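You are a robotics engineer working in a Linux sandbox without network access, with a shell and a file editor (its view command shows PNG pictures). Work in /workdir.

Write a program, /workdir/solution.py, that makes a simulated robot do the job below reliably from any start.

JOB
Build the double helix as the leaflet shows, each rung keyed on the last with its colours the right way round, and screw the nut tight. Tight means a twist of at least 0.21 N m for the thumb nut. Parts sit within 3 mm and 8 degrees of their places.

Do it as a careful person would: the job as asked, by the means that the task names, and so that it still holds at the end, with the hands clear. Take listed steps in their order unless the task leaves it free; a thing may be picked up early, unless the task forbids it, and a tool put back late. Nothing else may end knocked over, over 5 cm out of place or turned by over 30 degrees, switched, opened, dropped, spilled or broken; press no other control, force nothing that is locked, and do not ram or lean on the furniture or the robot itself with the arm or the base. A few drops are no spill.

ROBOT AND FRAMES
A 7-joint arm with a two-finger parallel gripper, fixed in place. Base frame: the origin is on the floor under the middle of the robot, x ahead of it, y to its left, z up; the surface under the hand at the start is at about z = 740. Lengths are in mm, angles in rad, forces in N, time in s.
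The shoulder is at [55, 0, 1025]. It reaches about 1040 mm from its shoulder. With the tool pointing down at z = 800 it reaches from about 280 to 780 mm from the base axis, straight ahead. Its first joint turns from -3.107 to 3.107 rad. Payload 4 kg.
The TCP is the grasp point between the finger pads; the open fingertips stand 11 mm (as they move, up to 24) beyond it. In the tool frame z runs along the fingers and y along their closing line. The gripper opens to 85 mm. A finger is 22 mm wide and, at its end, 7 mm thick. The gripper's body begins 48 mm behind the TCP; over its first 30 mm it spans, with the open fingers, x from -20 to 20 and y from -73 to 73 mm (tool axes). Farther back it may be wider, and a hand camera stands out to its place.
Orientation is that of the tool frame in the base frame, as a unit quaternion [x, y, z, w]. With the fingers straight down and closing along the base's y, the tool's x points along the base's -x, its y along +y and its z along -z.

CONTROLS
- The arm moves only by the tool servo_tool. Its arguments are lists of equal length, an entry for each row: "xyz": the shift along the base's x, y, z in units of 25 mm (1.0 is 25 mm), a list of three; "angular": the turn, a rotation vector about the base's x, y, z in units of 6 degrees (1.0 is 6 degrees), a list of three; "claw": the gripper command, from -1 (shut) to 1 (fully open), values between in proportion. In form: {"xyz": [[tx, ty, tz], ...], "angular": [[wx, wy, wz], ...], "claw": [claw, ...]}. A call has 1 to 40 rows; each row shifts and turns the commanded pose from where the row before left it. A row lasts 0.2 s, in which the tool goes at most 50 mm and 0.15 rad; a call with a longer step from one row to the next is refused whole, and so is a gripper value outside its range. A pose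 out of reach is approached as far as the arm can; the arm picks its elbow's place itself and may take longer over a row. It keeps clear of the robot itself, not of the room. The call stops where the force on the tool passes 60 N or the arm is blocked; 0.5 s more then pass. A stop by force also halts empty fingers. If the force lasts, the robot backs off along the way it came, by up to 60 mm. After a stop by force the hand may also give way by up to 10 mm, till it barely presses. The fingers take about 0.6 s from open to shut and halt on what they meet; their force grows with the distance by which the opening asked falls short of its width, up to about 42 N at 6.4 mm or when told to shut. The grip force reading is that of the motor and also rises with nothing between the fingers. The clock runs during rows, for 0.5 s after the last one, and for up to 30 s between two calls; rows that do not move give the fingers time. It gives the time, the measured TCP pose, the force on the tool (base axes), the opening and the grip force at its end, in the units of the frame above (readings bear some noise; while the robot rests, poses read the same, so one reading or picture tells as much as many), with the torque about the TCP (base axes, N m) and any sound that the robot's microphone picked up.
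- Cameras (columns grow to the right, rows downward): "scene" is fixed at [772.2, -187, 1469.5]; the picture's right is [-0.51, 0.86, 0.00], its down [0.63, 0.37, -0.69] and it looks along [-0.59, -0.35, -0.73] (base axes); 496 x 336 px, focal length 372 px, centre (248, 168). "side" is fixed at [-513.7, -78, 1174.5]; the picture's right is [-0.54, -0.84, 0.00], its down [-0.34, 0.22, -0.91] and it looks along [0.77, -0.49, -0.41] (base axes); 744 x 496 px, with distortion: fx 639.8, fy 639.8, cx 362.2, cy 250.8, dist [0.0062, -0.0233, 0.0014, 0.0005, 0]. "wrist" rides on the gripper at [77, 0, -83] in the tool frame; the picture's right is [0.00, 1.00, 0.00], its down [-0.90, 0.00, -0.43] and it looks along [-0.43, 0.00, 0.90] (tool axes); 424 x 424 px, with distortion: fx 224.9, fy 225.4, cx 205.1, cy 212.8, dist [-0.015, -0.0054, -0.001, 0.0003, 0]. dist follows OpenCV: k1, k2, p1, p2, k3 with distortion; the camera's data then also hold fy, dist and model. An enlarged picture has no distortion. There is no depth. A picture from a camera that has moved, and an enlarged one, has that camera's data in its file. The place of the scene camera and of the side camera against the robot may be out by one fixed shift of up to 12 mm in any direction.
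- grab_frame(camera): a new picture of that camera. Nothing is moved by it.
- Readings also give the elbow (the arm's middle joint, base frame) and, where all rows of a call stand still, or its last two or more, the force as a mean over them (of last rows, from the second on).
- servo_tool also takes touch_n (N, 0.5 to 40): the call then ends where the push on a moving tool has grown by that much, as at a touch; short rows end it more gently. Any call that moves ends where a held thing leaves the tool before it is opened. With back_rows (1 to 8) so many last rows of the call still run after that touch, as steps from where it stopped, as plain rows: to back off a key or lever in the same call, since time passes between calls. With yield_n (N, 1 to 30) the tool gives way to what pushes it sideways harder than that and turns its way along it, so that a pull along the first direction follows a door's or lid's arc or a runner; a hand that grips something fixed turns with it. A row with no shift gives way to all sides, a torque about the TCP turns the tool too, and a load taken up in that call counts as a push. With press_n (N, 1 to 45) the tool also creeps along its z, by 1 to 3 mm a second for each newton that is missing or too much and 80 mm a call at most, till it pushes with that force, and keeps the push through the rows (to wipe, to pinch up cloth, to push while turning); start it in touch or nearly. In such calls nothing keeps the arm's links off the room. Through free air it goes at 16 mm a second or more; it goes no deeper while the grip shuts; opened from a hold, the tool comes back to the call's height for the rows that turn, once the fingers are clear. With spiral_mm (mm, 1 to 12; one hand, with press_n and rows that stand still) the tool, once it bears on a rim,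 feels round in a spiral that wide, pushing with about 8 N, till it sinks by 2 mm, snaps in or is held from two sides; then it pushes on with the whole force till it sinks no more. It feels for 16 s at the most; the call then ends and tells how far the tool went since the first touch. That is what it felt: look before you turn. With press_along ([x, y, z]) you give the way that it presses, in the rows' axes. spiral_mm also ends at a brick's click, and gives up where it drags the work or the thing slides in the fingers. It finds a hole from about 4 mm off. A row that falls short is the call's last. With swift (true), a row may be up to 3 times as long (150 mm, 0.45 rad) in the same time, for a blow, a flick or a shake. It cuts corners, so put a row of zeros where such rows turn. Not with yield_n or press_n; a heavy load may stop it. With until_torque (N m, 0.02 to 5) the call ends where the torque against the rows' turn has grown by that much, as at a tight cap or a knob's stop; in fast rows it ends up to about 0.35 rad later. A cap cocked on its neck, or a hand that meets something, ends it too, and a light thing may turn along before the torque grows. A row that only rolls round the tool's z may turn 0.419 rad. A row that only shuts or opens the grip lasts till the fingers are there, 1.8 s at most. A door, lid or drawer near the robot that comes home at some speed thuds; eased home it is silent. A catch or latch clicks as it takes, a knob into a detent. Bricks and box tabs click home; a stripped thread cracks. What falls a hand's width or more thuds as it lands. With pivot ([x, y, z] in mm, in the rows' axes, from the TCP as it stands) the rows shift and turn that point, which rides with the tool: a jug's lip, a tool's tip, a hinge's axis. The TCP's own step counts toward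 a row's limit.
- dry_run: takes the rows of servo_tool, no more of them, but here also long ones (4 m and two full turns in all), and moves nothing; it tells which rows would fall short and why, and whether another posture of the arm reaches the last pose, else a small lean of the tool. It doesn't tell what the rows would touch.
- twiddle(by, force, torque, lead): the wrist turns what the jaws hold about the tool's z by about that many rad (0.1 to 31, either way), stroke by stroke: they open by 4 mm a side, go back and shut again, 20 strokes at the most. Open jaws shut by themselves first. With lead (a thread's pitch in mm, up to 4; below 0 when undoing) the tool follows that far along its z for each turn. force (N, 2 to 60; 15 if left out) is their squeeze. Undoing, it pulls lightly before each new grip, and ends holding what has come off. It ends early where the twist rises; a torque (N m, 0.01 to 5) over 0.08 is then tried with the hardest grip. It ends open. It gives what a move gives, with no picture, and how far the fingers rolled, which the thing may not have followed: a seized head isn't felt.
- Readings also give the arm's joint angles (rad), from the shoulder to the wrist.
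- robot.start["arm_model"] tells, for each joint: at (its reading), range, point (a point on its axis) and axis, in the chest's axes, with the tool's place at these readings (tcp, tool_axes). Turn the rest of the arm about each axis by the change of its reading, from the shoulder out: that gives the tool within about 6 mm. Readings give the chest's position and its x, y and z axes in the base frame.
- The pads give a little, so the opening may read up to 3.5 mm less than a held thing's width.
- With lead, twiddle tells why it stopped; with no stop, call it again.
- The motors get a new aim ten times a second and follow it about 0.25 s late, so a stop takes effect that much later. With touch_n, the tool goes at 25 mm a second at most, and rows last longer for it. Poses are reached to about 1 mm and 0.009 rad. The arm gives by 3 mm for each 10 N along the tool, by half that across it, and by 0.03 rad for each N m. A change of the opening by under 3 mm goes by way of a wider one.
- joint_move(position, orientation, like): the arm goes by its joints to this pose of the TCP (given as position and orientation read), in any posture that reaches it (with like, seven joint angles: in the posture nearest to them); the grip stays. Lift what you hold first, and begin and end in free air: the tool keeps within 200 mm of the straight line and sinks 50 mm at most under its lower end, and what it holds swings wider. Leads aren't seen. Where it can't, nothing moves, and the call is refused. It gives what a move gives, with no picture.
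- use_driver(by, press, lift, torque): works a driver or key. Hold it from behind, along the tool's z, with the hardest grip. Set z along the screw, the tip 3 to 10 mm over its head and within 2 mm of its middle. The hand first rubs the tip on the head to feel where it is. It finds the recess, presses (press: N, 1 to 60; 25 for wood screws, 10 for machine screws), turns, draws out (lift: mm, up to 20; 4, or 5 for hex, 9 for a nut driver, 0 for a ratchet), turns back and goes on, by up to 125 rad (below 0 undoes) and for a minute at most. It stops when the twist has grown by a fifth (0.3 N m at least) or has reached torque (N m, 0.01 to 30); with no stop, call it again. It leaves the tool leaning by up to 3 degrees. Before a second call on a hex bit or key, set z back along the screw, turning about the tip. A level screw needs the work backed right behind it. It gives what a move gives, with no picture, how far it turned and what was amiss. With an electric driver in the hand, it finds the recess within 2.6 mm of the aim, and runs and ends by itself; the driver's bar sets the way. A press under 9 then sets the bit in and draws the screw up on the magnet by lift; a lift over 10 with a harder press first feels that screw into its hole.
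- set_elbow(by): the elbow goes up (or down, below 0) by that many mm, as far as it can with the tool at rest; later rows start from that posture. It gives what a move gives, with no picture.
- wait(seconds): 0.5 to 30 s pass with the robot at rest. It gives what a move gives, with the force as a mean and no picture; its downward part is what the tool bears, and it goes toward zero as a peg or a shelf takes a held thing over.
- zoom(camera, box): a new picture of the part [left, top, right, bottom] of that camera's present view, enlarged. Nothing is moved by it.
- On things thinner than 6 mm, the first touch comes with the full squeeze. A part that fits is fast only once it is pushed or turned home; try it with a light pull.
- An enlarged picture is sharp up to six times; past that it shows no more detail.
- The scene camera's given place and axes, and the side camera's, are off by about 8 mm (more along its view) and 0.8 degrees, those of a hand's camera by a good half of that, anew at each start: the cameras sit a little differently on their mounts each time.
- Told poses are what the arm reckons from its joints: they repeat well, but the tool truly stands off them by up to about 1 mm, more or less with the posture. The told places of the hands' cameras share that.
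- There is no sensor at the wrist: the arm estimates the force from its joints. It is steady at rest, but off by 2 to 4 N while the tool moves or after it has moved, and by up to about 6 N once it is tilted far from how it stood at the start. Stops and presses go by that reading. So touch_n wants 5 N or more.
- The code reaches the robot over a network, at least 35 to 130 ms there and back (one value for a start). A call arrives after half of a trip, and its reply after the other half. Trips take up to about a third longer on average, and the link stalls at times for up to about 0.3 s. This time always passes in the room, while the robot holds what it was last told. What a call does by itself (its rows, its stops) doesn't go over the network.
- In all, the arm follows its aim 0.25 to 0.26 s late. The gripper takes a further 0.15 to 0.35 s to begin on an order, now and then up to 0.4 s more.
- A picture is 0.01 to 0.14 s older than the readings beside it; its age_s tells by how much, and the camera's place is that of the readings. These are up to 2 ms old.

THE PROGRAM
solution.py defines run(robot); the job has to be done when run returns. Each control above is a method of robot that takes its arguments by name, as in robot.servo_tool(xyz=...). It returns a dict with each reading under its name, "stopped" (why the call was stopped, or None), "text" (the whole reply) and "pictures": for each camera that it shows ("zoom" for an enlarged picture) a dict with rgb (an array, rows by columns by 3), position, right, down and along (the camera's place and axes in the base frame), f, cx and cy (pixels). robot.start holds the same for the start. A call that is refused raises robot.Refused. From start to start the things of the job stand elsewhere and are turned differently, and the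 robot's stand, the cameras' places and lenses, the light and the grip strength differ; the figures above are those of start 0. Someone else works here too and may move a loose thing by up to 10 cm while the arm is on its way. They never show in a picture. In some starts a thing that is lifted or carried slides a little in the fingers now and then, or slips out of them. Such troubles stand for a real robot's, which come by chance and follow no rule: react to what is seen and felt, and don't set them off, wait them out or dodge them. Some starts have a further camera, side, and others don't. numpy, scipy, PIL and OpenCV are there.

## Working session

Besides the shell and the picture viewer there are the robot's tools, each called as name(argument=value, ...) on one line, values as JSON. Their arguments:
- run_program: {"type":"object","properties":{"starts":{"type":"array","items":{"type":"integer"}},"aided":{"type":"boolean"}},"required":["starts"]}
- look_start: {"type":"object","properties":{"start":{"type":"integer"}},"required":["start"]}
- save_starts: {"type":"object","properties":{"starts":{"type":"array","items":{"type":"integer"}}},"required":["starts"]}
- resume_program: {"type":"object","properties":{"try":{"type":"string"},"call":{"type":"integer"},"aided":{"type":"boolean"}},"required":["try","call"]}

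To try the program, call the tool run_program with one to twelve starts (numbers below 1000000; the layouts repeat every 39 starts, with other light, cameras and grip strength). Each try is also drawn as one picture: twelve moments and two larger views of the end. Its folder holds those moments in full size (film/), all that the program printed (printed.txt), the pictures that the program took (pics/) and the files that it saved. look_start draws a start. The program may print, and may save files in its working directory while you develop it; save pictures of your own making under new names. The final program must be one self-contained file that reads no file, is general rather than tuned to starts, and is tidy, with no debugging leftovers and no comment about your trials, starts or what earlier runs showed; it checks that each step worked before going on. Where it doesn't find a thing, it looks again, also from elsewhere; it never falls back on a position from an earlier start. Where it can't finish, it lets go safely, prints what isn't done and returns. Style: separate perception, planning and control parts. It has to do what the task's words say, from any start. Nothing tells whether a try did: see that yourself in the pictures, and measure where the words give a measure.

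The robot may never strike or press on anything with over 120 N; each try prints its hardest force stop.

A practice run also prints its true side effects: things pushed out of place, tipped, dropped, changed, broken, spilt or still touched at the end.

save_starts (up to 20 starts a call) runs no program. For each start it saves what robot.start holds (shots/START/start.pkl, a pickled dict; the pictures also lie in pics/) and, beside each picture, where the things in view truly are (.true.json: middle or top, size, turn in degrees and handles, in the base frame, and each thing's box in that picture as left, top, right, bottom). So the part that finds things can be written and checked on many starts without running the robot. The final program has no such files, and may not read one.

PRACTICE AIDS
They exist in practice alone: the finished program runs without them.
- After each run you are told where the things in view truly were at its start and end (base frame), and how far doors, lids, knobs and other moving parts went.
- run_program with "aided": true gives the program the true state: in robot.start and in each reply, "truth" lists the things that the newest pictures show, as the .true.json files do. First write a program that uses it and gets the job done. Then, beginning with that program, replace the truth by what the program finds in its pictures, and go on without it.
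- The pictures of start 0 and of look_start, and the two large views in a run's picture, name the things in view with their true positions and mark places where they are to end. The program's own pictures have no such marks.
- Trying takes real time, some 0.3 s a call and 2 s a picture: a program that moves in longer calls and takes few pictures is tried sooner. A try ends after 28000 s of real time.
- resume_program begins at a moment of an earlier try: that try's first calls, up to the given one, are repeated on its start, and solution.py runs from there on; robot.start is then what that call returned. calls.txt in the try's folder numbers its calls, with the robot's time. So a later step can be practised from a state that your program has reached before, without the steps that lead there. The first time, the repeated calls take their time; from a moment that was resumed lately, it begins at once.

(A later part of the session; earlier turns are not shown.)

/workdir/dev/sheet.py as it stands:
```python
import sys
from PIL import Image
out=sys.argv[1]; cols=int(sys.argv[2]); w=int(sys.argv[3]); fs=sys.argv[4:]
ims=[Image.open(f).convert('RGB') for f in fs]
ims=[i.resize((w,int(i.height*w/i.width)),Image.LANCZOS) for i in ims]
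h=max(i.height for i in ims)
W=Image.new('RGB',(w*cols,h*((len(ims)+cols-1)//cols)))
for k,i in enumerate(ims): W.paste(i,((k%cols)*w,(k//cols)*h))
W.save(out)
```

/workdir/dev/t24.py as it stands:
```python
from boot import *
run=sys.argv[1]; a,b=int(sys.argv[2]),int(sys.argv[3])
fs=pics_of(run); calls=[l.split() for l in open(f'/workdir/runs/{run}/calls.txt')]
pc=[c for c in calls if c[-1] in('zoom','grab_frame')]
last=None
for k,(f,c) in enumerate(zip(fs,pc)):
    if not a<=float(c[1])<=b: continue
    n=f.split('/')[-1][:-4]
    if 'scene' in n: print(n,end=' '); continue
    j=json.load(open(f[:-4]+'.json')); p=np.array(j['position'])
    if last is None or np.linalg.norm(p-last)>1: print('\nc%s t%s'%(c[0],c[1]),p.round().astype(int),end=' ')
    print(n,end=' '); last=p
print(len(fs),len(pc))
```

```bash
cd /workdir && cat src/g_plan.py
```

```text
# --------------------------------------------------------------------------
# Planning: grips, reach, clearance and routes
# --------------------------------------------------------------------------

LEAN = np.radians(20)       # keeps the hand's body off the rod down to the lowest seat
MOST_LEAN = np.radians(65)  # of the hand over the table
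RUNG_OPENING = 30.0
NUT_OPENING = 48.0
LETTING_GO = 7.0            # how far the fingers open where they are close to the table
HOVER = 55.0                # height over a grip from which the hand looks and sets out


def tool_axes(yaw, lean=0.0):
    """Fingers down and the camera toward `yaw`; the hand's body leans that way by `lean`."""
    return turn(UP * yaw) @ turn((0, lean, 0)) @ DOWNWARD


def rung_grip(lean=LEAN):
    """The tool's pose on a rung's +x arm, between the hub and the purple ball."""
    axes = tool_axes(0, lean)
    tips = np.array([28 - 9 * lean, 0, 2.5 + 11 * abs(np.sin(lean))])
    return Pose(tips - fingertip(ARM_WIDTH) * axes[:, 2], axes)


def nut_grip(yaw, lean=0.0):
    """The tool's pose on the nut, with the pads' middle line through the middle of the knob."""
    axes = tool_axes(yaw, lean)
    beyond = (9.0 - 11 * abs(np.sin(lean))) / np.cos(lean)
    return Pose(UP * 12 - (fingertip(NUT_WIDTH) - beyond) * axes[:, 2], axes)


class Reach:
    """What the arm can do with its elbow up."""

    def __init__(self, start):
        model = start["arm_model"]
        chest = Pose(start["chest position"], np.array(start["chest axes"]).T)
        joints = chest(model["point"])
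        self.shoulder = np.array([*joints[0, :2], joints[1, 2]])
        self.upper, self.fore, self.hand = (
            np.linalg.norm(a - b) for a, b in ((joints[3], joints[1]), (joints[5], joints[3]),
                                               (chest(model["tcp"]), joints[5])))
        self.longest, self.facing = self.upper + self.fore, chest.yaw

    def wrist(self, pose):
        return pose.p - self.hand * pose.R[:, 2] - self.shoulder

    def posture(self, pose):
        """Shoulder to wrist distance, the wrist's bend (all of it, and the part along the arm) and its roll."""
        wrist = self.wrist(pose)
        span = np.linalg.norm(wrist)
        corner = np.arccos(np.clip((span ** 2 + self.fore ** 2 - self.upper ** 2) / (2 * span * self.fore), -1, 1))
        pitch = np.arcsin(wrist[2] / span) - corner
        out = heading(bearing(wrist))
        forearm = out * np.cos(pitch) + UP * np.sin(pitch)
        axis = np.cross(forearm, pose.R[:, 2])
        roll = np.arctan2(axis @ pose.R[:, 0], -axis @ pose.R[:, 1])
        return span, np.arccos(forearm @ pose.R[:, 2]), axis @ np.cross(UP, out), roll

    def easy_joints(self, pose):
        """Joint angles like those with which the arm holds that pose with its elbow up."""
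        return [wrap(bearing(self.wrist(pose)) - self.facing), 0.3, 0.0, 1.5, 0.0, 1.2, self.posture(pose)[3]]

    def strain(self, pose):
        """Zero in comfort, rising toward the joints' ends, infinite beyond them."""
        span, bend, forward, roll = self.posture(pose)
        margins = np.array([(self.longest - 7 - span) / 40, (span - 275) / 50, (1.95 - bend) / 0.15,
                            (forward - 0.1) / 0.25])
        if margins.min() < 0:
            return np.inf
        return float((np.maximum(1 - margins, 0) ** 2).sum() + 0.7 * max(abs(roll) - 2.9, 0) / 0.25)

    def within(self, pose):
        """The pose, moved toward or away from the shoulder until the arm has some room left."""
        wrist = self.wrist(pose)
        radius = np.hypot(wrist[0], wrist[1])
        near, far = (np.sqrt(max(span ** 2 - wrist[2] ** 2, 200.0 ** 2)) for span in (285, self.longest - 14))

        def at(r):
            return pose.shifted(heading(bearing(wrist)) * (r - radius))

        def overbent(r):
            return self.posture(at(r))[1] - 1.88

        best = np.clip(radius, near, far)
        return at(brentq(overbent, near, best, xtol=0.5) if overbent(near) < 0 < overbent(best) else best)

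    def swing(self, a, roll, b):
        """The turn about the vertical from a to b that keeps the last joint (now at `roll`) in its range."""
        here, there = bearing(self.wrist(a)), bearing(self.wrist(b))
        target = self.posture(b)[3]
        return (wrap(there - here) + target + wrap(b.yaw - there - target)
                - roll - wrap(a.yaw - here - roll))


def hand_body(opening, load=None):
    """Spheres that enclose the hand and its load, in the tool frame."""
    half, tip = opening / 2, fingertip(opening)
    spheres = [(0, 0, z, 42) for z in (-115, -150, -190, -230)] + [(0, 0, -300, 55)]
    spheres += [(-38, 0, -92, 20), (-38, 0, -112, 20), (79, 0, -93, 24), (52, 0, -115, 14)]
    for s in (-1, 1):
        spheres += [(x, s * (half + 4), z, 7) for x in (-5, 5) for z in (tip - 6, tip - 16, tip - 26)]
        spheres += [(x, s * (half + y), tip - z, 11) for x in (-8, 8) for y, z in ((8, 37), (21, 47), (29, 62))]
        spheres += [(0, s * (43 + 0.25 * half), -62, 22), (0, s * 20, -72, 28), (58, s * 25, -150, 28)]
    if load is not None:
        spheres += [(*load((x, 0, 12)), 16) for x in (-50, -25, 0, 25, 50)]
    return Cluster(spheres)


def rung_body():
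    spheres = [(*(11 * heading(i * np.pi / 6) + UP * z), 3) for i in range(12) for z in (3, 14)]
    for end in (Pose(), HALF_TURN):
        spheres += [(*end((x, 0, 10.5)), 7.5) for x in (6, 20, 30, 40, 50)]
        spheres += [(*end(PURPLE_BALL), 6), (*end((46, 21.5, 22)), 3.5), (*end(8.5 * heading(TWIST) + UP * 16), 5)]
    return Cluster(spheres)


def nut_body():
    rings = ((8.5, 3), (13, 8), (13, 16))
    spheres = [(*(r * heading(i * np.pi / 6) + UP * z), 3) for i in range(12) for r, z in rings]
    return Cluster(spheres + [(0, 0, 9.5, 9.5)])


RUNG_BODY, NUT_BODY, LEAFLET_BODY = rung_body(), nut_body(), leaflet_body(5)
RUNG_BOX = Block.box((-58, -22, 0), (58, 22, 25))
STAND_BODY = (Drum(70, 0, 16.3), Drum(15, 0, 35), Drum(5, 0, ROD_TOP + NUT_HEIGHT))


class Thing:
    """A loose part: the nut, or a rung, whose kind is the colour of its +x arm.

    A part counts as fallen unless it lies upright and flat on the table.
    """

    def __init__(self, kind, pose, fallen=False):
        self.kind, self.pose, self.fallen = kind, pose, fallen
        if kind == "nut":
            self.name, self.ends, self.model = "nut", ["nut"], FALLEN_NUT if fallen else NUT
            self.body, self.bounds, self.spine, self.opening = NUT_BODY, NUT_BODY, [(0, 0, 10)], NUT_OPENING
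        else:
            self.name, self.ends = f"{kind} and {PARTNER[kind]} rung", [kind, PARTNER[kind]]
            self.model, self.body, self.bounds = FALLEN_RUNG if fallen else RUNG, RUNG_BODY, RUNG_BOX
            self.spine, self.opening = [(x, 0, 10) for x in range(-44, 45, 22)], RUNG_OPENING

    @property
    def middle(self):
        return self.pose(UP * 10)

    def by_arm(self, kind):
        """The part's pose with x along the arm of that colour."""
        return self.pose if kind == self.kind else self.pose @ HALF_TURN

    def width(self, load):
        """What the fingers open by when the part lies in them like that."""
        return NUT_WIDTH if self.kind == "nut" else ARM_WIDTH if abs(load.R[1, 1]) > 0.7 else ARM_HEIGHT


def grown(hull, points):
    """The convex hull, on the table, of a hull and further points."""
    return ConvexHull([p[:2] for p in points] + ([] if hull is None else list(hull.points[hull.vertices])))


def outside(hull, points):
    """How far points lie outside a hull."""
    return (points[:, :2] @ hull.equations[:, :2].T + hull.equations[:, 2]).max(1)


class Scene:
    """What is known of the table."""

    def __init__(self):
        self.table = TABLE_Z
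        self.stand = None
        self.levels = 0
        self.leaflet = None
        self.things = []
        self.spread = None
        self.ground = None

    def missing(self):
        """Whether a part that is still needed has not been seen."""
        kinds = [t.kind for t in self.things]
        return "nut" not in kinds or any(
            sum(k in pair for k in kinds) < sum(c in pair for c in STRAND[self.levels:]) for pair in PARTNER.items())

    def correct(self, place, things):
        """Let what was found at a closer look take the place of what was thought to be there."""
        self.things = things + [old for old in self.things if np.linalg.norm((old.middle - place)[:2]) > 10 and all(
            np.linalg.norm(old.middle - new.middle) > 15 for new in things)]

    def mark_ground(self, robot_at):
        """The job's things outline the part of the table that is theirs; with the robot, the room to move in."""
        rim = [self.stand(70 * heading(angle)) for angle in range(6)]
        self.spread = grown(self.spread, [t.pose.p for t in self.things] + rim)
        board = [] if self.leaflet is None else list(self.leaflet(leaflet_point([-210, 210], 150)))
        self.ground = grown(self.spread, [robot_at] + board)

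    def obstacles(self, without=(), exact=False):
        """(solid, pose) of the things on the table: their true shapes, or else generous bounds."""
        solids = [(t.body if exact else t.bounds, t.pose) for t in self.things if t not in without]
        if self.leaflet is not None:
            solids.append((LEAFLET_BODY, self.leaflet))
        if self.stand is not None and "stand" not in without:
            solids += [(drum, self.stand) for drum in STAND_BODY]
            if exact:
                solids += [(RUNG_BODY, self.stand @ seat(level)) for level in range(self.levels)]
            elif self.levels:
                solids.append((Drum(59, 0, seat(self.levels).p[2] + 9), self.stand))
        return solids

    def clearance(self, poses, opening, load=None, without=(), exact=False):
        """The least gap between the hand, at each of the poses, and the table with the things on it."""
        body = hand_body(opening, load)
        points, radii = np.vstack([pose(body.centres) for pose in poses]), np.tile(body.radii, len(poses))
        heights = points[:, 2] - radii - self.table
        gaps = np.full(len(points), 200.0) if "table" in without else heights
        for solid, place in self.obstacles(without, exact):
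            gaps = np.minimum(gaps, solid.distance(place.inv()(points)) - radii)
        if self.ground is not None:
            gaps = np.where(heights < 270, np.minimum(gaps, 150 - outside(self.ground, points) - radii), gaps)
        return gaps.reshape(len(poses), -1).min(1)


def pose_cost(scene, reach, poses, opening, without=(), exact=False):
    """How awkward it is to hold these poses: infinite if one is out of reach or touches something."""
    strain = max(reach.strain(pose) for pose in poses)
    if not np.isfinite(strain):
        return np.inf
    gap = scene.clearance(poses, opening, without=(*without, "table"), exact=exact).min()
    return strain + 2 * max(1 - gap / 25, 0) ** 2 if gap > 4 else np.inf


def route(scene, reach, a, roll, b, opening, load=None, without=()):
    """Legs of poses from a to b: up, round the shoulder as low as is clear, and down. None if there is no way."""
    swing = reach.swing(a, roll, b)
    polar = [(np.linalg.norm(v[:2]), bearing(v)) for v in (a.p - reach.shoulder, b.p - reach.shoulder)]
    arc = wrap(polar[1][1] - polar[0][1])
    level_a, level_b = turn(-UP * a.yaw) @ a.R, turn(-UP * b.yaw) @ b.R
    lean = rotvec(level_b @ level_a.T)
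    count = int(max(np.linalg.norm(b.p - a.p) / 20, abs(swing) / 0.1, np.linalg.norm(lean) / 0.1)) + 2

    def across(s, floor, inward):
        radius = polar[0][0] + s * (polar[1][0] - polar[0][0]) - inward * np.sin(np.pi * s)
        p = reach.shoulder + radius * heading(polar[0][1] + s * arc)
        climb = min(1.4 * s, 1) if b.p[2] > a.p[2] else max(1.4 * s - 0.4, 0)
        p[2] = max(floor, a.p[2] + climb * (b.p[2] - a.p[2]))
        return reach.within(Pose(p, turn(UP * (a.yaw + s * swing)) @ turn(s * lean) @ level_a))

    def column(pose, floor):
        rise = floor - pose.p[2]
        heights = np.linspace(0, rise, int(rise / 20) + 2)[1:] if rise > 0 else []
        return [reach.within(pose.raised(dz)) for dz in heights]

    ends = scene.clearance([a, b], opening, load, without)
    lowest, best = min(a.p[2], b.p[2]), (-10, None)
    for floor in np.arange(lowest, max(lowest, scene.table + 350) + 1, 30):
        for inward in (0, 70, 140, -70):
            legs = [column(a, floor), [across(s, floor, inward) for s in np.linspace(0, 1, count)[1:]],
                    column(b, floor)[-2::-1] + [b]]
            poses = [pose for leg in legs for pose in leg]
            away = np.array([[sum(np.multiply(pose.gap(end), (1, 100))) for end in (a, b)] for pose in poses])
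            wanted = np.minimum((ends - 6 + 0.1 * away).min(1), 22)
            spare = (scene.clearance(poses, opening, load, without) - wanted).min()
            if spare >= 0:
                return legs
            best = max(best, (spare, legs), key=lambda way: way[0])
    return best[1]


def stretches(scene, legs, opening, load):
    """A route as (watch, poses) pairs. Where a stand that was moved could be met, they are short and to be watched."""
    poses = [pose for leg in legs for pose in leg + leg[-1:]]
    runs, body = [(False, [])], hand_body(opening, load)
    for pose in poses:
        watch, run = runs[-1]
        exposed = scene.stand is not None and (
            Drum(115, 0, ROD_TOP - 10).distance((scene.stand.inv() @ pose)(body.centres)) < body.radii).any()
        if exposed and (not watch or np.linalg.norm(pose.p - run[0].p) > 100):
            runs.append((True, []))
        runs[-1][1].append(pose)
    return [(watch, run) for watch, run in runs if run]


# --------------------------------------------------------------------------
# Planning: which part next, and by which end
# --------------------------------------------------------------------------

RUNG_GRIP = rung_grip()
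LOOK = 45.0                 # height of a held part over the rod's tip when the stand is measured
DETOUR = 6.0                # the cost of putting a part down and taking it anew

Way = collections.namedtuple("Way", "cost kind grip opening")   # kind: the end that is held; grip: the tool's pose


def pick_cost(scene, reach, thing, grip, opening=None):
    return pose_cost(scene, reach, [grip, reach.within(grip.raised(HOVER))], opening or thing.opening, (thing,))


def ways_to_take(reach, thing, colour):
    """Ways to take a part that lies upright; one that does not suit the rod costs a detour."""
    if thing.kind == "nut":
        grips = [(lean, thing.pose @ nut_grip(flat, lean))
                 for flat in np.radians(np.arange(15, 360, 30)) for lean in (0, -0.2, -0.4, -0.55)]
        return [Way(0.1 * abs(reach.posture(grip)[3]) + (DETOUR - lean) * (lean < 0), "nut", grip, NUT_OPENING)
                for lean, grip in grips]
    return [Way(0, colour, thing.by_arm(colour) @ RUNG_GRIP, RUNG_OPENING)] + [
        Way(DETOUR + abs(lean - LEAN) + 0.5 * k, kind, thing.by_arm(kind) @ rung_grip(lean) @ roll, RUNG_OPENING)
        for kind in thing.ends for lean in (LEAN, 0, -LEAN) for k, roll in enumerate((Pose(), HALF_TURN))]


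def short_of(thing, grip, distance):
    """A pose on the hand's way to a grip: from above, or along the fingers for a fallen part."""
    return grip.shifted(distance * (-grip.R[:, 2] if thing.fallen else UP))


def awkward_cost(scene, reach, thing, grip, opening):
    """The cost of a grip that may come very close to the table and may even brush other things."""
    poses = [short_of(thing, grip, d) for d in (0, 12, 30)] + [reach.within(short_of(thing, grip, HOVER))]
    height = grip.p[2] - scene.table - hand_body(opening).extent(-grip.R[2])
    gap = scene.clearance(poses, opening, without=(thing, "table"), exact=True).min()
    if height < 0 or gap < -3:
        return np.inf
    return max(reach.strain(pose) for pose in poses) + max(1 - min(gap, height) / 6, 0) + max(-gap, 0)


def awkward_ways(thing):
    """Ways to take a fallen or hemmed-in part from any side; the cheapest lets it be set down the most upright."""
    if thing.kind == "nut":
        holds = [Pose(UP * 12, tool_axes(flat, lean)) @ Pose(UP * (5 - fingertip(NUT_WIDTH)))
                 for flat in np.radians(np.arange(15, 180, 30)) for lean in np.radians(np.arange(0, 360, 15))]
    else:
        holds = [rung_grip(lean) for lean in (LEAN, 0, -LEAN)]
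        holds += [rolled(np.pi) @ rung_grip(lean) for lean in (0, LEAN, 0.7, 0.85, 1.0)]
        holds += [rolled(side * np.pi / 2) @ rung_grip(lean).shifted((2, 0, 3))
                  for side, lean in ((-1, 0), (1, 0), (1, LEAN), (1, 0.7))]
    ways = []
    for kind, hold, roll, shallow in itertools.product(thing.ends, holds, (Pose(), HALF_TURN), (0, 2.5, 5)):
        hold = hold @ roll @ Pose(-UP * shallow)
        grip, load = thing.by_arm(kind) @ hold, hold.inv()
        if grip.R[2, 2] < -0.45 and abs(grip.R[2, 1]) < 0.75:
            cost = 1.5 * DETOUR + 4 * set_down(thing, load).slant + 0.5 * grip.tilt + 0.04 * shallow ** 2
            ways += [Way(cost + 0.5 * k, kind, grip, thing.width(load) + room) for k, room in enumerate((14, 6))]
    return ways


def set_down(part, load, steepest=MOST_LEAN):
    """The pose over a spot in which to let a held part go: as upright as it gets before the hand meets the table.

    From there it drops onto its underside, or at least onto the next side on the way to it.
    """
    leans, sides = (a.ravel() for a in np.meshgrid(np.arange(0, steepest, 0.05), np.radians(np.arange(0, 360, 15))))
    cone = np.c_[np.sin(leans) * np.cos(sides), np.sin(leans) * np.sin(sides), np.cos(leans)]
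    downs = np.vstack([-load.R[:, 2], cone])
    ups = -downs @ load.R
    depths = part.body.extent(-ups)
    drops = np.maximum(hand_body(part.width(load) + LETTING_GO).extent(downs) - downs @ load.p - depths, 0)
    slants = np.arccos(np.clip(ups[:, 2], -1, 1))
    barred = (drops > 5) | (depths + 10 * ups[:, 2] > 40) | (downs[:, 2] < np.cos(steepest))
    best = np.argmin(slants + 0.02 * drops + 10 * barred)
    axes = turn(unit(np.cross(ups[best], UP)) * slants[best])
    axes = turn(-UP * bearing(axes[:, 0])) @ axes
    return Pose(UP * (depths[best] + drops[best]) - axes[:, 2] * (10, 10, 0), axes)


def lined_up(reach, thing, way, tool):
    """Whether the tool, at that pose, can go straight on to take the part that way."""
    return reach.within(short_of(thing, way.grip, HOVER)).near(tool, 25, 0.3)


def best_grip(scene, reach, thing, colour, tool=None):
    """The cheapest of the ways to take a part, best by its arm of that colour; its cost is infinite if none works.

    With the tool's pose given, the ways for which it is lined up are preferred.
    """

    def cheapest(ways, cost_of):
        best = Way(np.inf, None, None, None)
        if tool is not None:
            ways = [way._replace(cost=way.cost + 1.5 * (not lined_up(reach, thing, way, tool))) for way in ways]
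        for way in sorted(ways, key=lambda way: way.cost):
            if way.cost < best.cost:
                cost = way.cost + cost_of(scene, reach, thing, way.grip, way.opening)
                best = way._replace(cost=cost) if cost < best.cost else best
        return best

    best = cheapest([] if thing.fallen else ways_to_take(reach, thing, colour), pick_cost)
    return best if best.grip is not None else cheapest(awkward_ways(thing), awkward_cost)


def fit_for_rod(part, load):
    """Whether a part lies in the fingers well enough to be carried to its place on the rod."""
    tool = load.inv()
    if part.kind == "nut":
        return load.tilt < 0.05 and np.linalg.norm(load(UP * 12)[:2]) < 1.5 and load.p[2] < 32
    x, _, z = tool(UP * 18) - RUNG_GRIP(UP * 18)
    return abs(x) < 5 and -3.5 < z < 6 and tool.tilt > LEAN - 0.06 and tool.gap(RUNG_GRIP)[1] < 0.2


def carry_cost(scene, reach, place):
    """How awkward it is to carry a rung by its +x arm between the rod's tip and that place."""
    low = place @ RUNG_GRIP
    high = low.raised(scene.stand.p[2] + ROD_TOP + 12 - place.p[2])
    return pose_cost(scene, reach, [low, low.raised(45), high], 24, ("stand",))


def thread_cost(scene, reach, level, colour):
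    return carry_cost(scene, reach, scene.stand @ strand_end(level, colour))


def work_cost(scene, reach):
    """How awkward the worst of the remaining parts is to put on, with the stand where it is."""
    bare = copy.copy(scene)
    bare.things = []
    nut = nut_grip(bearing(scene.stand.p - reach.shoulder)).shifted(scene.stand(UP * (ROD_TOP + 12)))
    return max([reach.strain(nut)] + [min(thread_cost(bare, reach, level, colour) for colour in (own, PARTNER[own]))
                                      for level, own in enumerate(STRAND) if level >= scene.levels])


def stand_is_workable(scene, reach):
    return work_cost(scene, reach) < 1.5 and reach.posture(
        nut_grip(0).shifted(scene.stand(UP * (ROD_TOP + 12))))[0] < reach.longest - 12


def stand_place(scene, reach):
    """The nearest place for the stand at which the hand can work on it, best with nothing in the way."""
    trial, options = copy.copy(scene), []
    inward = bearing(reach.shoulder - scene.stand.p)
    for distance in range(12, 121, 12):
        for side in np.radians(np.arange(0, 360, 30)):
            margin = scene.stand.shifted((distance - 6) * heading(inward + side))
            trial.stand = margin
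            if outside(scene.spread, margin.p[None])[0] < -30 and stand_is_workable(trial, reach):
                place = scene.stand.shifted(distance * heading(inward + side))
                crowd = sum(np.linalg.norm((t.pose(t.spine) - place.p)[:, :2], axis=1).min() < 92 for t in scene.things)
                options.append((crowd + distance / 20 + 0.1 * abs(wrap(side)), place))
        if options and distance >= 36:
            break
    return min(options, key=lambda option: option[0], default=(0, None))[1]


def rod_grip(scene, reach, shift):
    """The tool's pose on the rod for sliding the stand by `shift`, or None.

    So that the stand does not tip, the grip is low, and best with the fingers closing along the way.
    """
    height = min(seat(scene.levels).p[2] + 30, ROD_TOP - 3)

    def cost(grip):
        poses = [reach.within(grip @ Pose(-UP * 45)), grip, grip.shifted(shift)]
        tipping = height / 100 * abs(heading(grip.yaw) @ unit(shift))
        return tipping + pose_cost(scene, reach, poses, RUNG_OPENING, ("stand",))

    best = min((Pose(scene.stand(UP * height), tool_axes(yaw, 0.65)) @ Pose(-UP * 14)
                for yaw in np.radians(np.arange(0, 360, 15))), key=cost)
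    return best if np.isfinite(cost(best)) else None


def choose_rung(scene, reach):
    """The rung for the next level and the arm to carry it by, or None.

    The rungs are shared out over all open levels, so that few have to be put down in between.
    """
    rungs = [t for t in scene.things if t.kind != "nut" and not t.fallen]
    costs, ways = np.full((len(STRAND) - scene.levels, len(rungs)), 1e4), {}
    later = copy.copy(scene)
    for i, own in enumerate(STRAND[scene.levels:]):
        later.levels = scene.levels + i
        for colour in (own, PARTNER[own]):
            threading = thread_cost(later, reach, later.levels, colour)
            for j, rung in enumerate(rungs):
                if colour not in rung.ends or np.isinf(threading):
                    continue
                if i == 0:
                    cost = 1.2 * (threading + best_grip(scene, reach, rung, colour).cost)
                else:
                    cost = threading + min(pick_cost(later, reach, rung, rung.by_arm(colour) @ RUNG_GRIP), 1.5 * DETOUR)
                if cost < costs[i, j]:
                    costs[i, j], ways[i, j] = cost, (rung, colour)
    costs[0] -= 1e4 * (costs[0] < 1e4)
    chosen = dict(zip(*linear_sum_assignment(costs)))
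    return ways.get((0, chosen.get(0)))


def choose_fallen(scene, reach):
    """The fallen part that is easiest to set upright, or None."""
    costs = {thing: best_grip(scene, reach, thing, thing.kind).cost for thing in scene.things if thing.fallen}
    return min((thing for thing in costs if np.isfinite(costs[thing])), key=costs.get, default=None)


def in_the_way(scene, reach):
    """A part that can be taken and another that it alone keeps the hand from, or None."""
    free = [t for t in scene.things if best_grip(scene, reach, t, t.kind).grip is not None]
    trial = copy.copy(scene)
    for blocker, thing in itertools.product(free, [t for t in scene.things if t not in free]):
        trial.things = [t for t in scene.things if t is not blocker]
        if best_grip(trial, reach, thing, thing.kind).grip is not None:
            return blocker, thing
    return None


def free_spot(scene, reach, thing, release, again, near, keep_off=()):
    """A bare place for a part, close to `near`, where it can be let go and taken again (tool poses over the place)."""
    ticks = np.arange(-500, 501, 20.0)
    places = np.array([(scene.stand.p[0] + x, scene.stand.p[1] + y, scene.table) for x in ticks for y in ticks])
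    places = places[outside(scene.spread, places) < -10]
    radius = np.linalg.norm((places - reach.shoulder)[:, :2], axis=1)
    effort = np.linalg.norm(places - near, axis=1) / 300 + np.maximum(np.abs(radius - 520) - 70, 0) / 50
    solids = scene.obstacles((thing,)) + list(keep_off)
    options = []
    for yaw in np.arange(0, 2 * np.pi, np.pi / 6):
        points = (places[:, None] + Pose.flat((0, 0, 0), yaw)(thing.spine)).reshape(-1, 3)
        room = np.min([solid.distance(at.inv()(points)) for solid, at in solids], 0).reshape(len(places), -1).min(1)
        options += [(e + max(60 - r, 0) / 20, Pose.flat(p, yaw)) for e, r, p in zip(effort, room, places) if r > 32]
    best = (np.inf, None)
    for cost, spot in sorted(options, key=lambda o: o[0]):
        if cost >= best[0]:
            break
        path = [spot @ release, reach.within((spot @ release).raised(HOVER))]
        cost += pose_cost(scene, reach, path, thing.opening, (thing,), exact=True)
        cost += pick_cost(scene, reach, thing, spot @ again) if cost < best[0] else 0
        best = min(best, (cost, spot), key=lambda o: o[0])
    return best[1]


def viewpoints(reach, table, middle, side):
    """Poses for looking over the table: four along an arc, from that side on, then others to fall back on."""
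    places = [(0.55, 490, 500, 0), (0, 430, 500, 0.4), (0, 490, 500, 0), (-0.55, 490, 500, 0),
              (-0.3, 660, 420, 0), (0.3, 660, 420, 0), (0.8, 400, 420, 0), (0.25, 380, 420, 0),
              (-0.25, 380, 420, 0), (-0.8, 400, 420, 0), (-1.15, 520, 480, 0), (1.15, 520, 480, 0)]
    return [overlook(reach, reach.shoulder * (1, 1, 0) + radius * heading(middle + side * angle) + UP * table, *how)
            for angle, radius, *how in places]


def overlook(reach, point, height, outward=0.0):
    """A pose with the camera at that height over a point of the table, looking down or by that angle outward."""
    axes = tool_axes(bearing(point - reach.shoulder), -0.35 - outward)
    return reach.within(Pose(point + UP * height - axes @ (77, 0, -83), axes))


def inspection_poses(scene, reach, place):
    """Poses that show a place of the table from all round."""
    spot = Pose.flat((*place[:2], scene.table), bearing(place - reach.shoulder))
    return [overlook(reach, spot((ahead, aside, 0)), 400)
            for ahead, aside in ((-60, 130), (-60, -130), (90, 0), (70, -190), (70, 190))]


def calibration_poses(reach, stand):
    """Poses over the rod that show the stand from all sides."""
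    out = bearing(stand.p - reach.shoulder)
    return [reach.within(Pose(stand.p + heading(out + yaw) * (30 + 20 * lean) + UP * 290, tool_axes(out + yaw, lean)))
            for yaw, lean in ((2.4, 0.35), (1.2, 0), (0, -0.25), (-1.2, 0.1), (-2.4, 0.35))]
```

```bash
cd /workdir && P=runs/041_start28/pics; cat runs/041_start28/printed.txt; python dev/sheet.py /tmp/s28.png 4 380 $P/070_zoom.png $P/071_zoom.png $P/082_zoom.png $P/083_zoom.png $P/168_wrist.png $P/169_zoom.png $P/175_zoom.png $P/179_zoom.png $P/191_wrist.png $P/192_zoom.png $P/223_wrist.png $P/224_zoom.png $P/230_zoom.png $P/234_zoom.png $P/272_wrist.png $P/273_zoom.png
```

```text
Setback: the red and yellow rung is not as it was seen.
Done: all rungs sit in their places and the nut is tight.
```

View /tmp/s28.png

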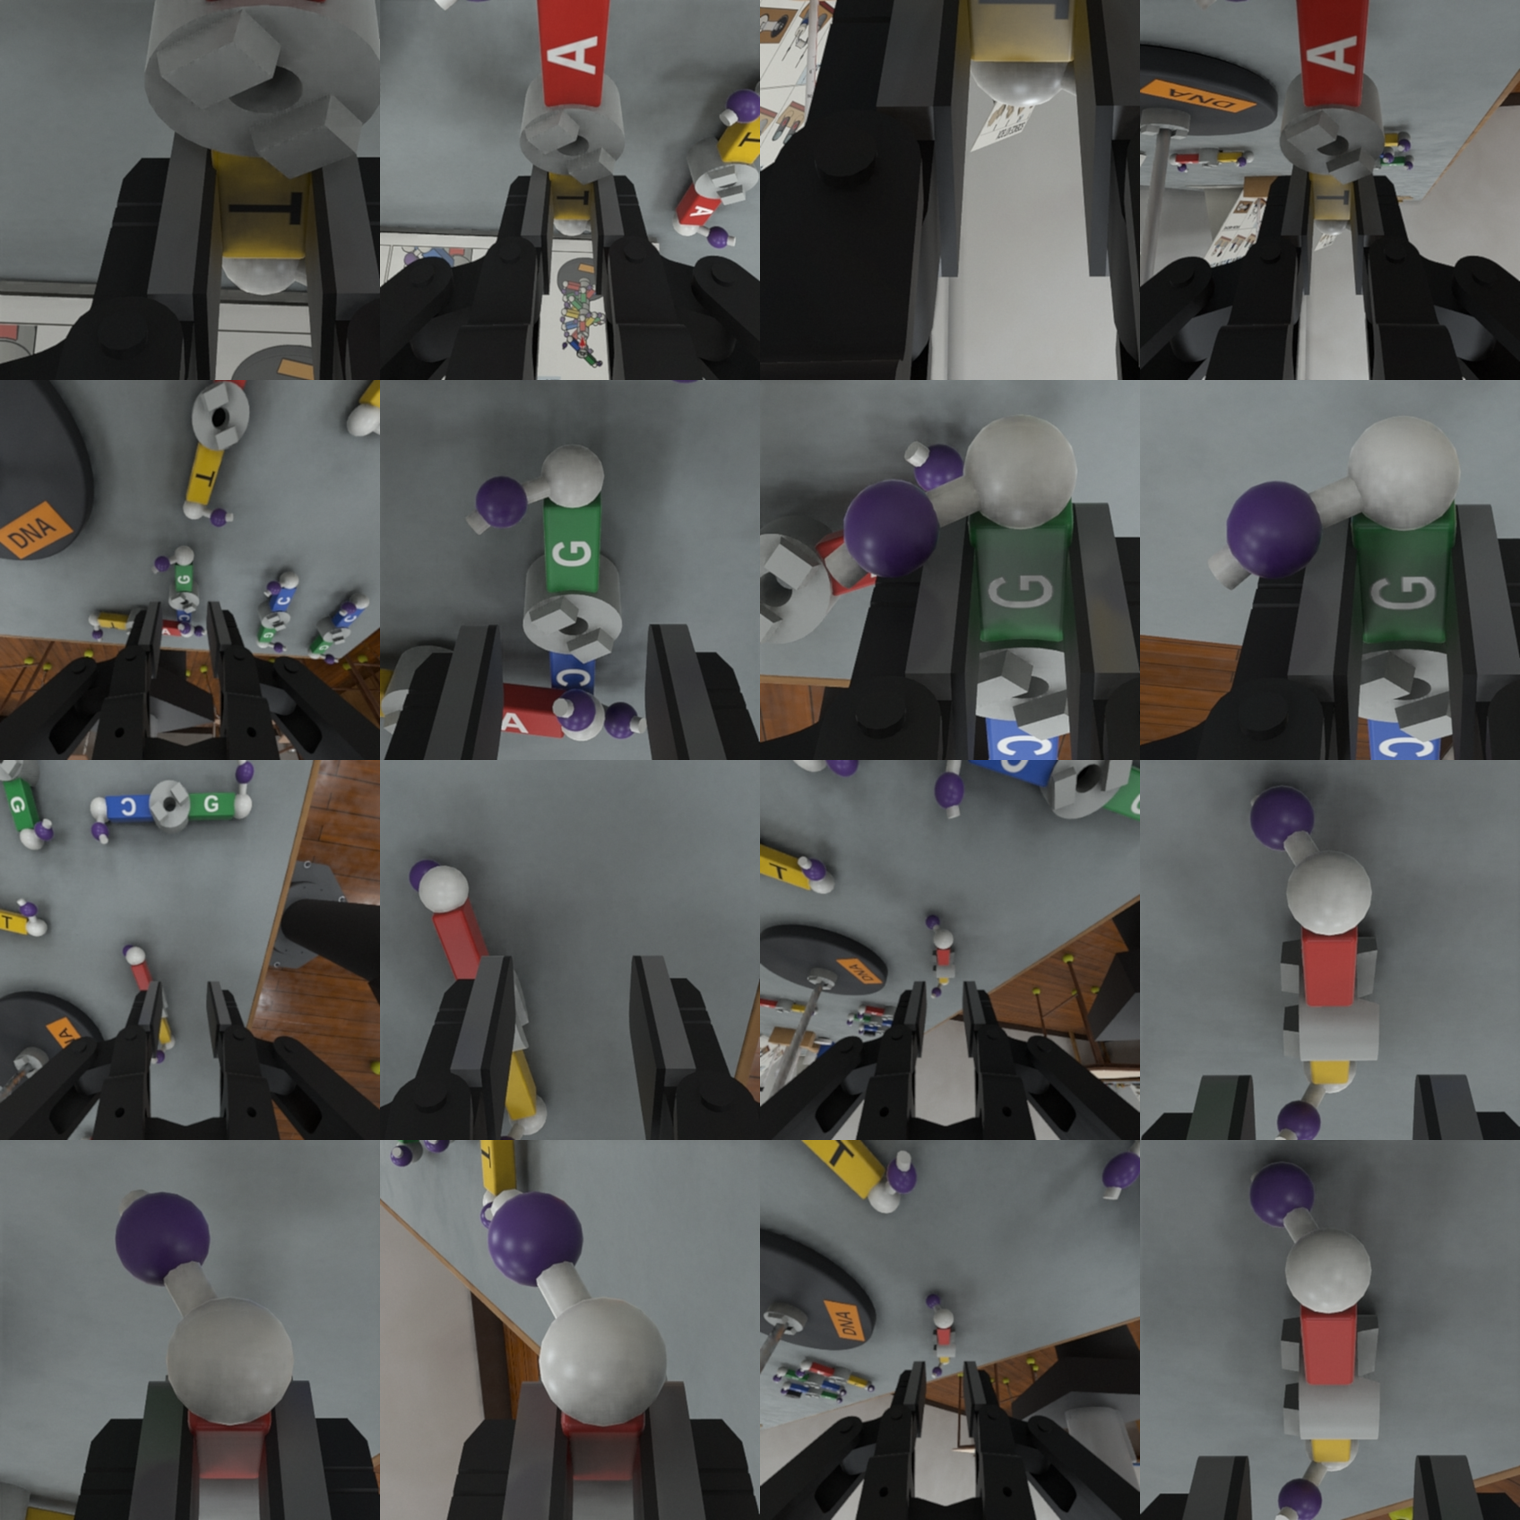

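```bash
cd /workdir && python dev/t24.py 041_start28 400 860 | grep -v "1240\]\|1241\]" | head -90; grep -n "" runs/041_start28/calls.txt | sed -n 55,75p | cut -c1-260
```

```text
c250 t405.6 [ 363 -464  856] 279_zoom 280_scene 
c254 t411.0 [ 354 -433  867] 283_zoom 
c276 t446.9 [ 425 -153 1140] 306_zoom 
c279 t451.9 [ 252 -345 1140] 309_zoom 
c282 t456.5 [ 451 -350 1140] 312_zoom 313_scene 316_scene 318_scene 
c291 t465.4 [ 396 -466  856] 321_wrist 322_zoom 328_zoom 329_scene 
c302 t477.7 [ 352 -432  867] 332_zoom 
c324 t513.7 [ 424 -152 1140] 355_zoom 
c327 t518.6 [ 252 -345 1140] 358_zoom 
c330 t523.2 [ 450 -350 1141] 361_zoom 362_scene 365_scene 367_scene 
c339 t531.7 [ 378 -470  855] 370_wrist 371_zoom 
c346 t538.9 [ 378 -468  856] 377_zoom 378_scene 
c350 t544.2 [ 334 -431  874] 381_zoom 
c373 t584.1 [ 410 -155 1140] 405_zoom 
c376 t589.1 [ 230 -342 1140] 408_zoom 
c379 t593.6 [ 428 -353 1140] 411_zoom 412_scene 415_scene 417_scene 
c388 t602.7 [ 358 -467  856] 420_wrist 421_zoom 
c395 t609.9 [ 359 -468  856] 427_zoom 428_scene 
c399 t615.2 [ 354 -433  867] 431_zoom 
c421 t650.4 [ 425 -151 1140] 454_zoom 
c424 t655.3 [ 253 -346 1140] 457_zoom 
c427 t659.9 [ 450 -350 1140] 460_zoom 461_scene 464_scene 466_scene 
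c436 t668.8 [ 406 -464  855] 469_wrist 470_zoom 
c443 t675.8 [ 407 -464  855] 476_zoom 477_scene 
c447 t681.1 [ 336 -431  874] 480_zoom 
c470 t720.7 [ 410 -152 1140] 504_zoom 
c473 t725.7 [ 229 -341 1140] 507_zoom 
c476 t730.2 [ 428 -350 1140] 510_zoom 511_scene 514_scene 516_scene 
c485 t742.1 [ 416 -115  824] 519_wrist 520_zoom 
c492 t749.1 [ 406 -109  802] 526_zoom 527_scene 
c496 t754.7 [ 418 -203  930] 530_zoom 535_scene 537_scene 
c510 t779.8 [ 431 -216 1239] 544_wrist 545_zoom 
c521 t795.5 [ 414 -175 1139] 555_zoom 
c524 t800.5 [ 228 -357 1139] 558_zoom 
c527 t805.1 [ 426 -373 1140] 561_zoom 562_scene 565_scene 567_scene 
c536 t815.0 [ 300 -396  877] 570_wrist 571_zoom 
c543 t821.4 [ 300 -395  851] 577_zoom 578_scene 580_scene 
c549 t827.8 [ 474 -459 1082] 583_zoom 584_zoom 585_zoom 
c554 t830.3 [ 474 -460 1047] 588_zoom 
c558 t833.9 [ 474 -458 1024] 592_zoom 
c560 t841.4 [ 474 -458  857] 594_zoom 
c563 t844.0 [ 475 -459  847] 597_zoom 
c566 t846.9 [ 475 -459  891] 600_zoom 603_scene 605_scene 
c574 t855.5 [ 361 -494  877] 608_wrist 609_zoom 364 364
55:55 101.0 s servo_tool
56:56 102.6 s servo_tool
57:57 104.0 s servo_tool
58:58 105.4 s servo_tool
59:59 105.5 s zoom
60:60 105.7 s zoom
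61:61 108.5 s grab_frame
62:62 117.2 s servo_tool
63:63 123.4 s servo_tool
64:64 123.5 s grab_frame
65:65 125.4 s servo_tool
66:66 125.5 s grab_frame
67:67 126.9 s servo_tool
68:68 128.1 s wait
69:69 128.2 s zoom
70:70 128.3 s zoom
71:71 130.6 s servo_tool
72:72 131.6 s servo_tool
73:73 132.8 s servo_tool
74:74 134.7 s servo_tool
75:75 138.9 s servo_tool
```

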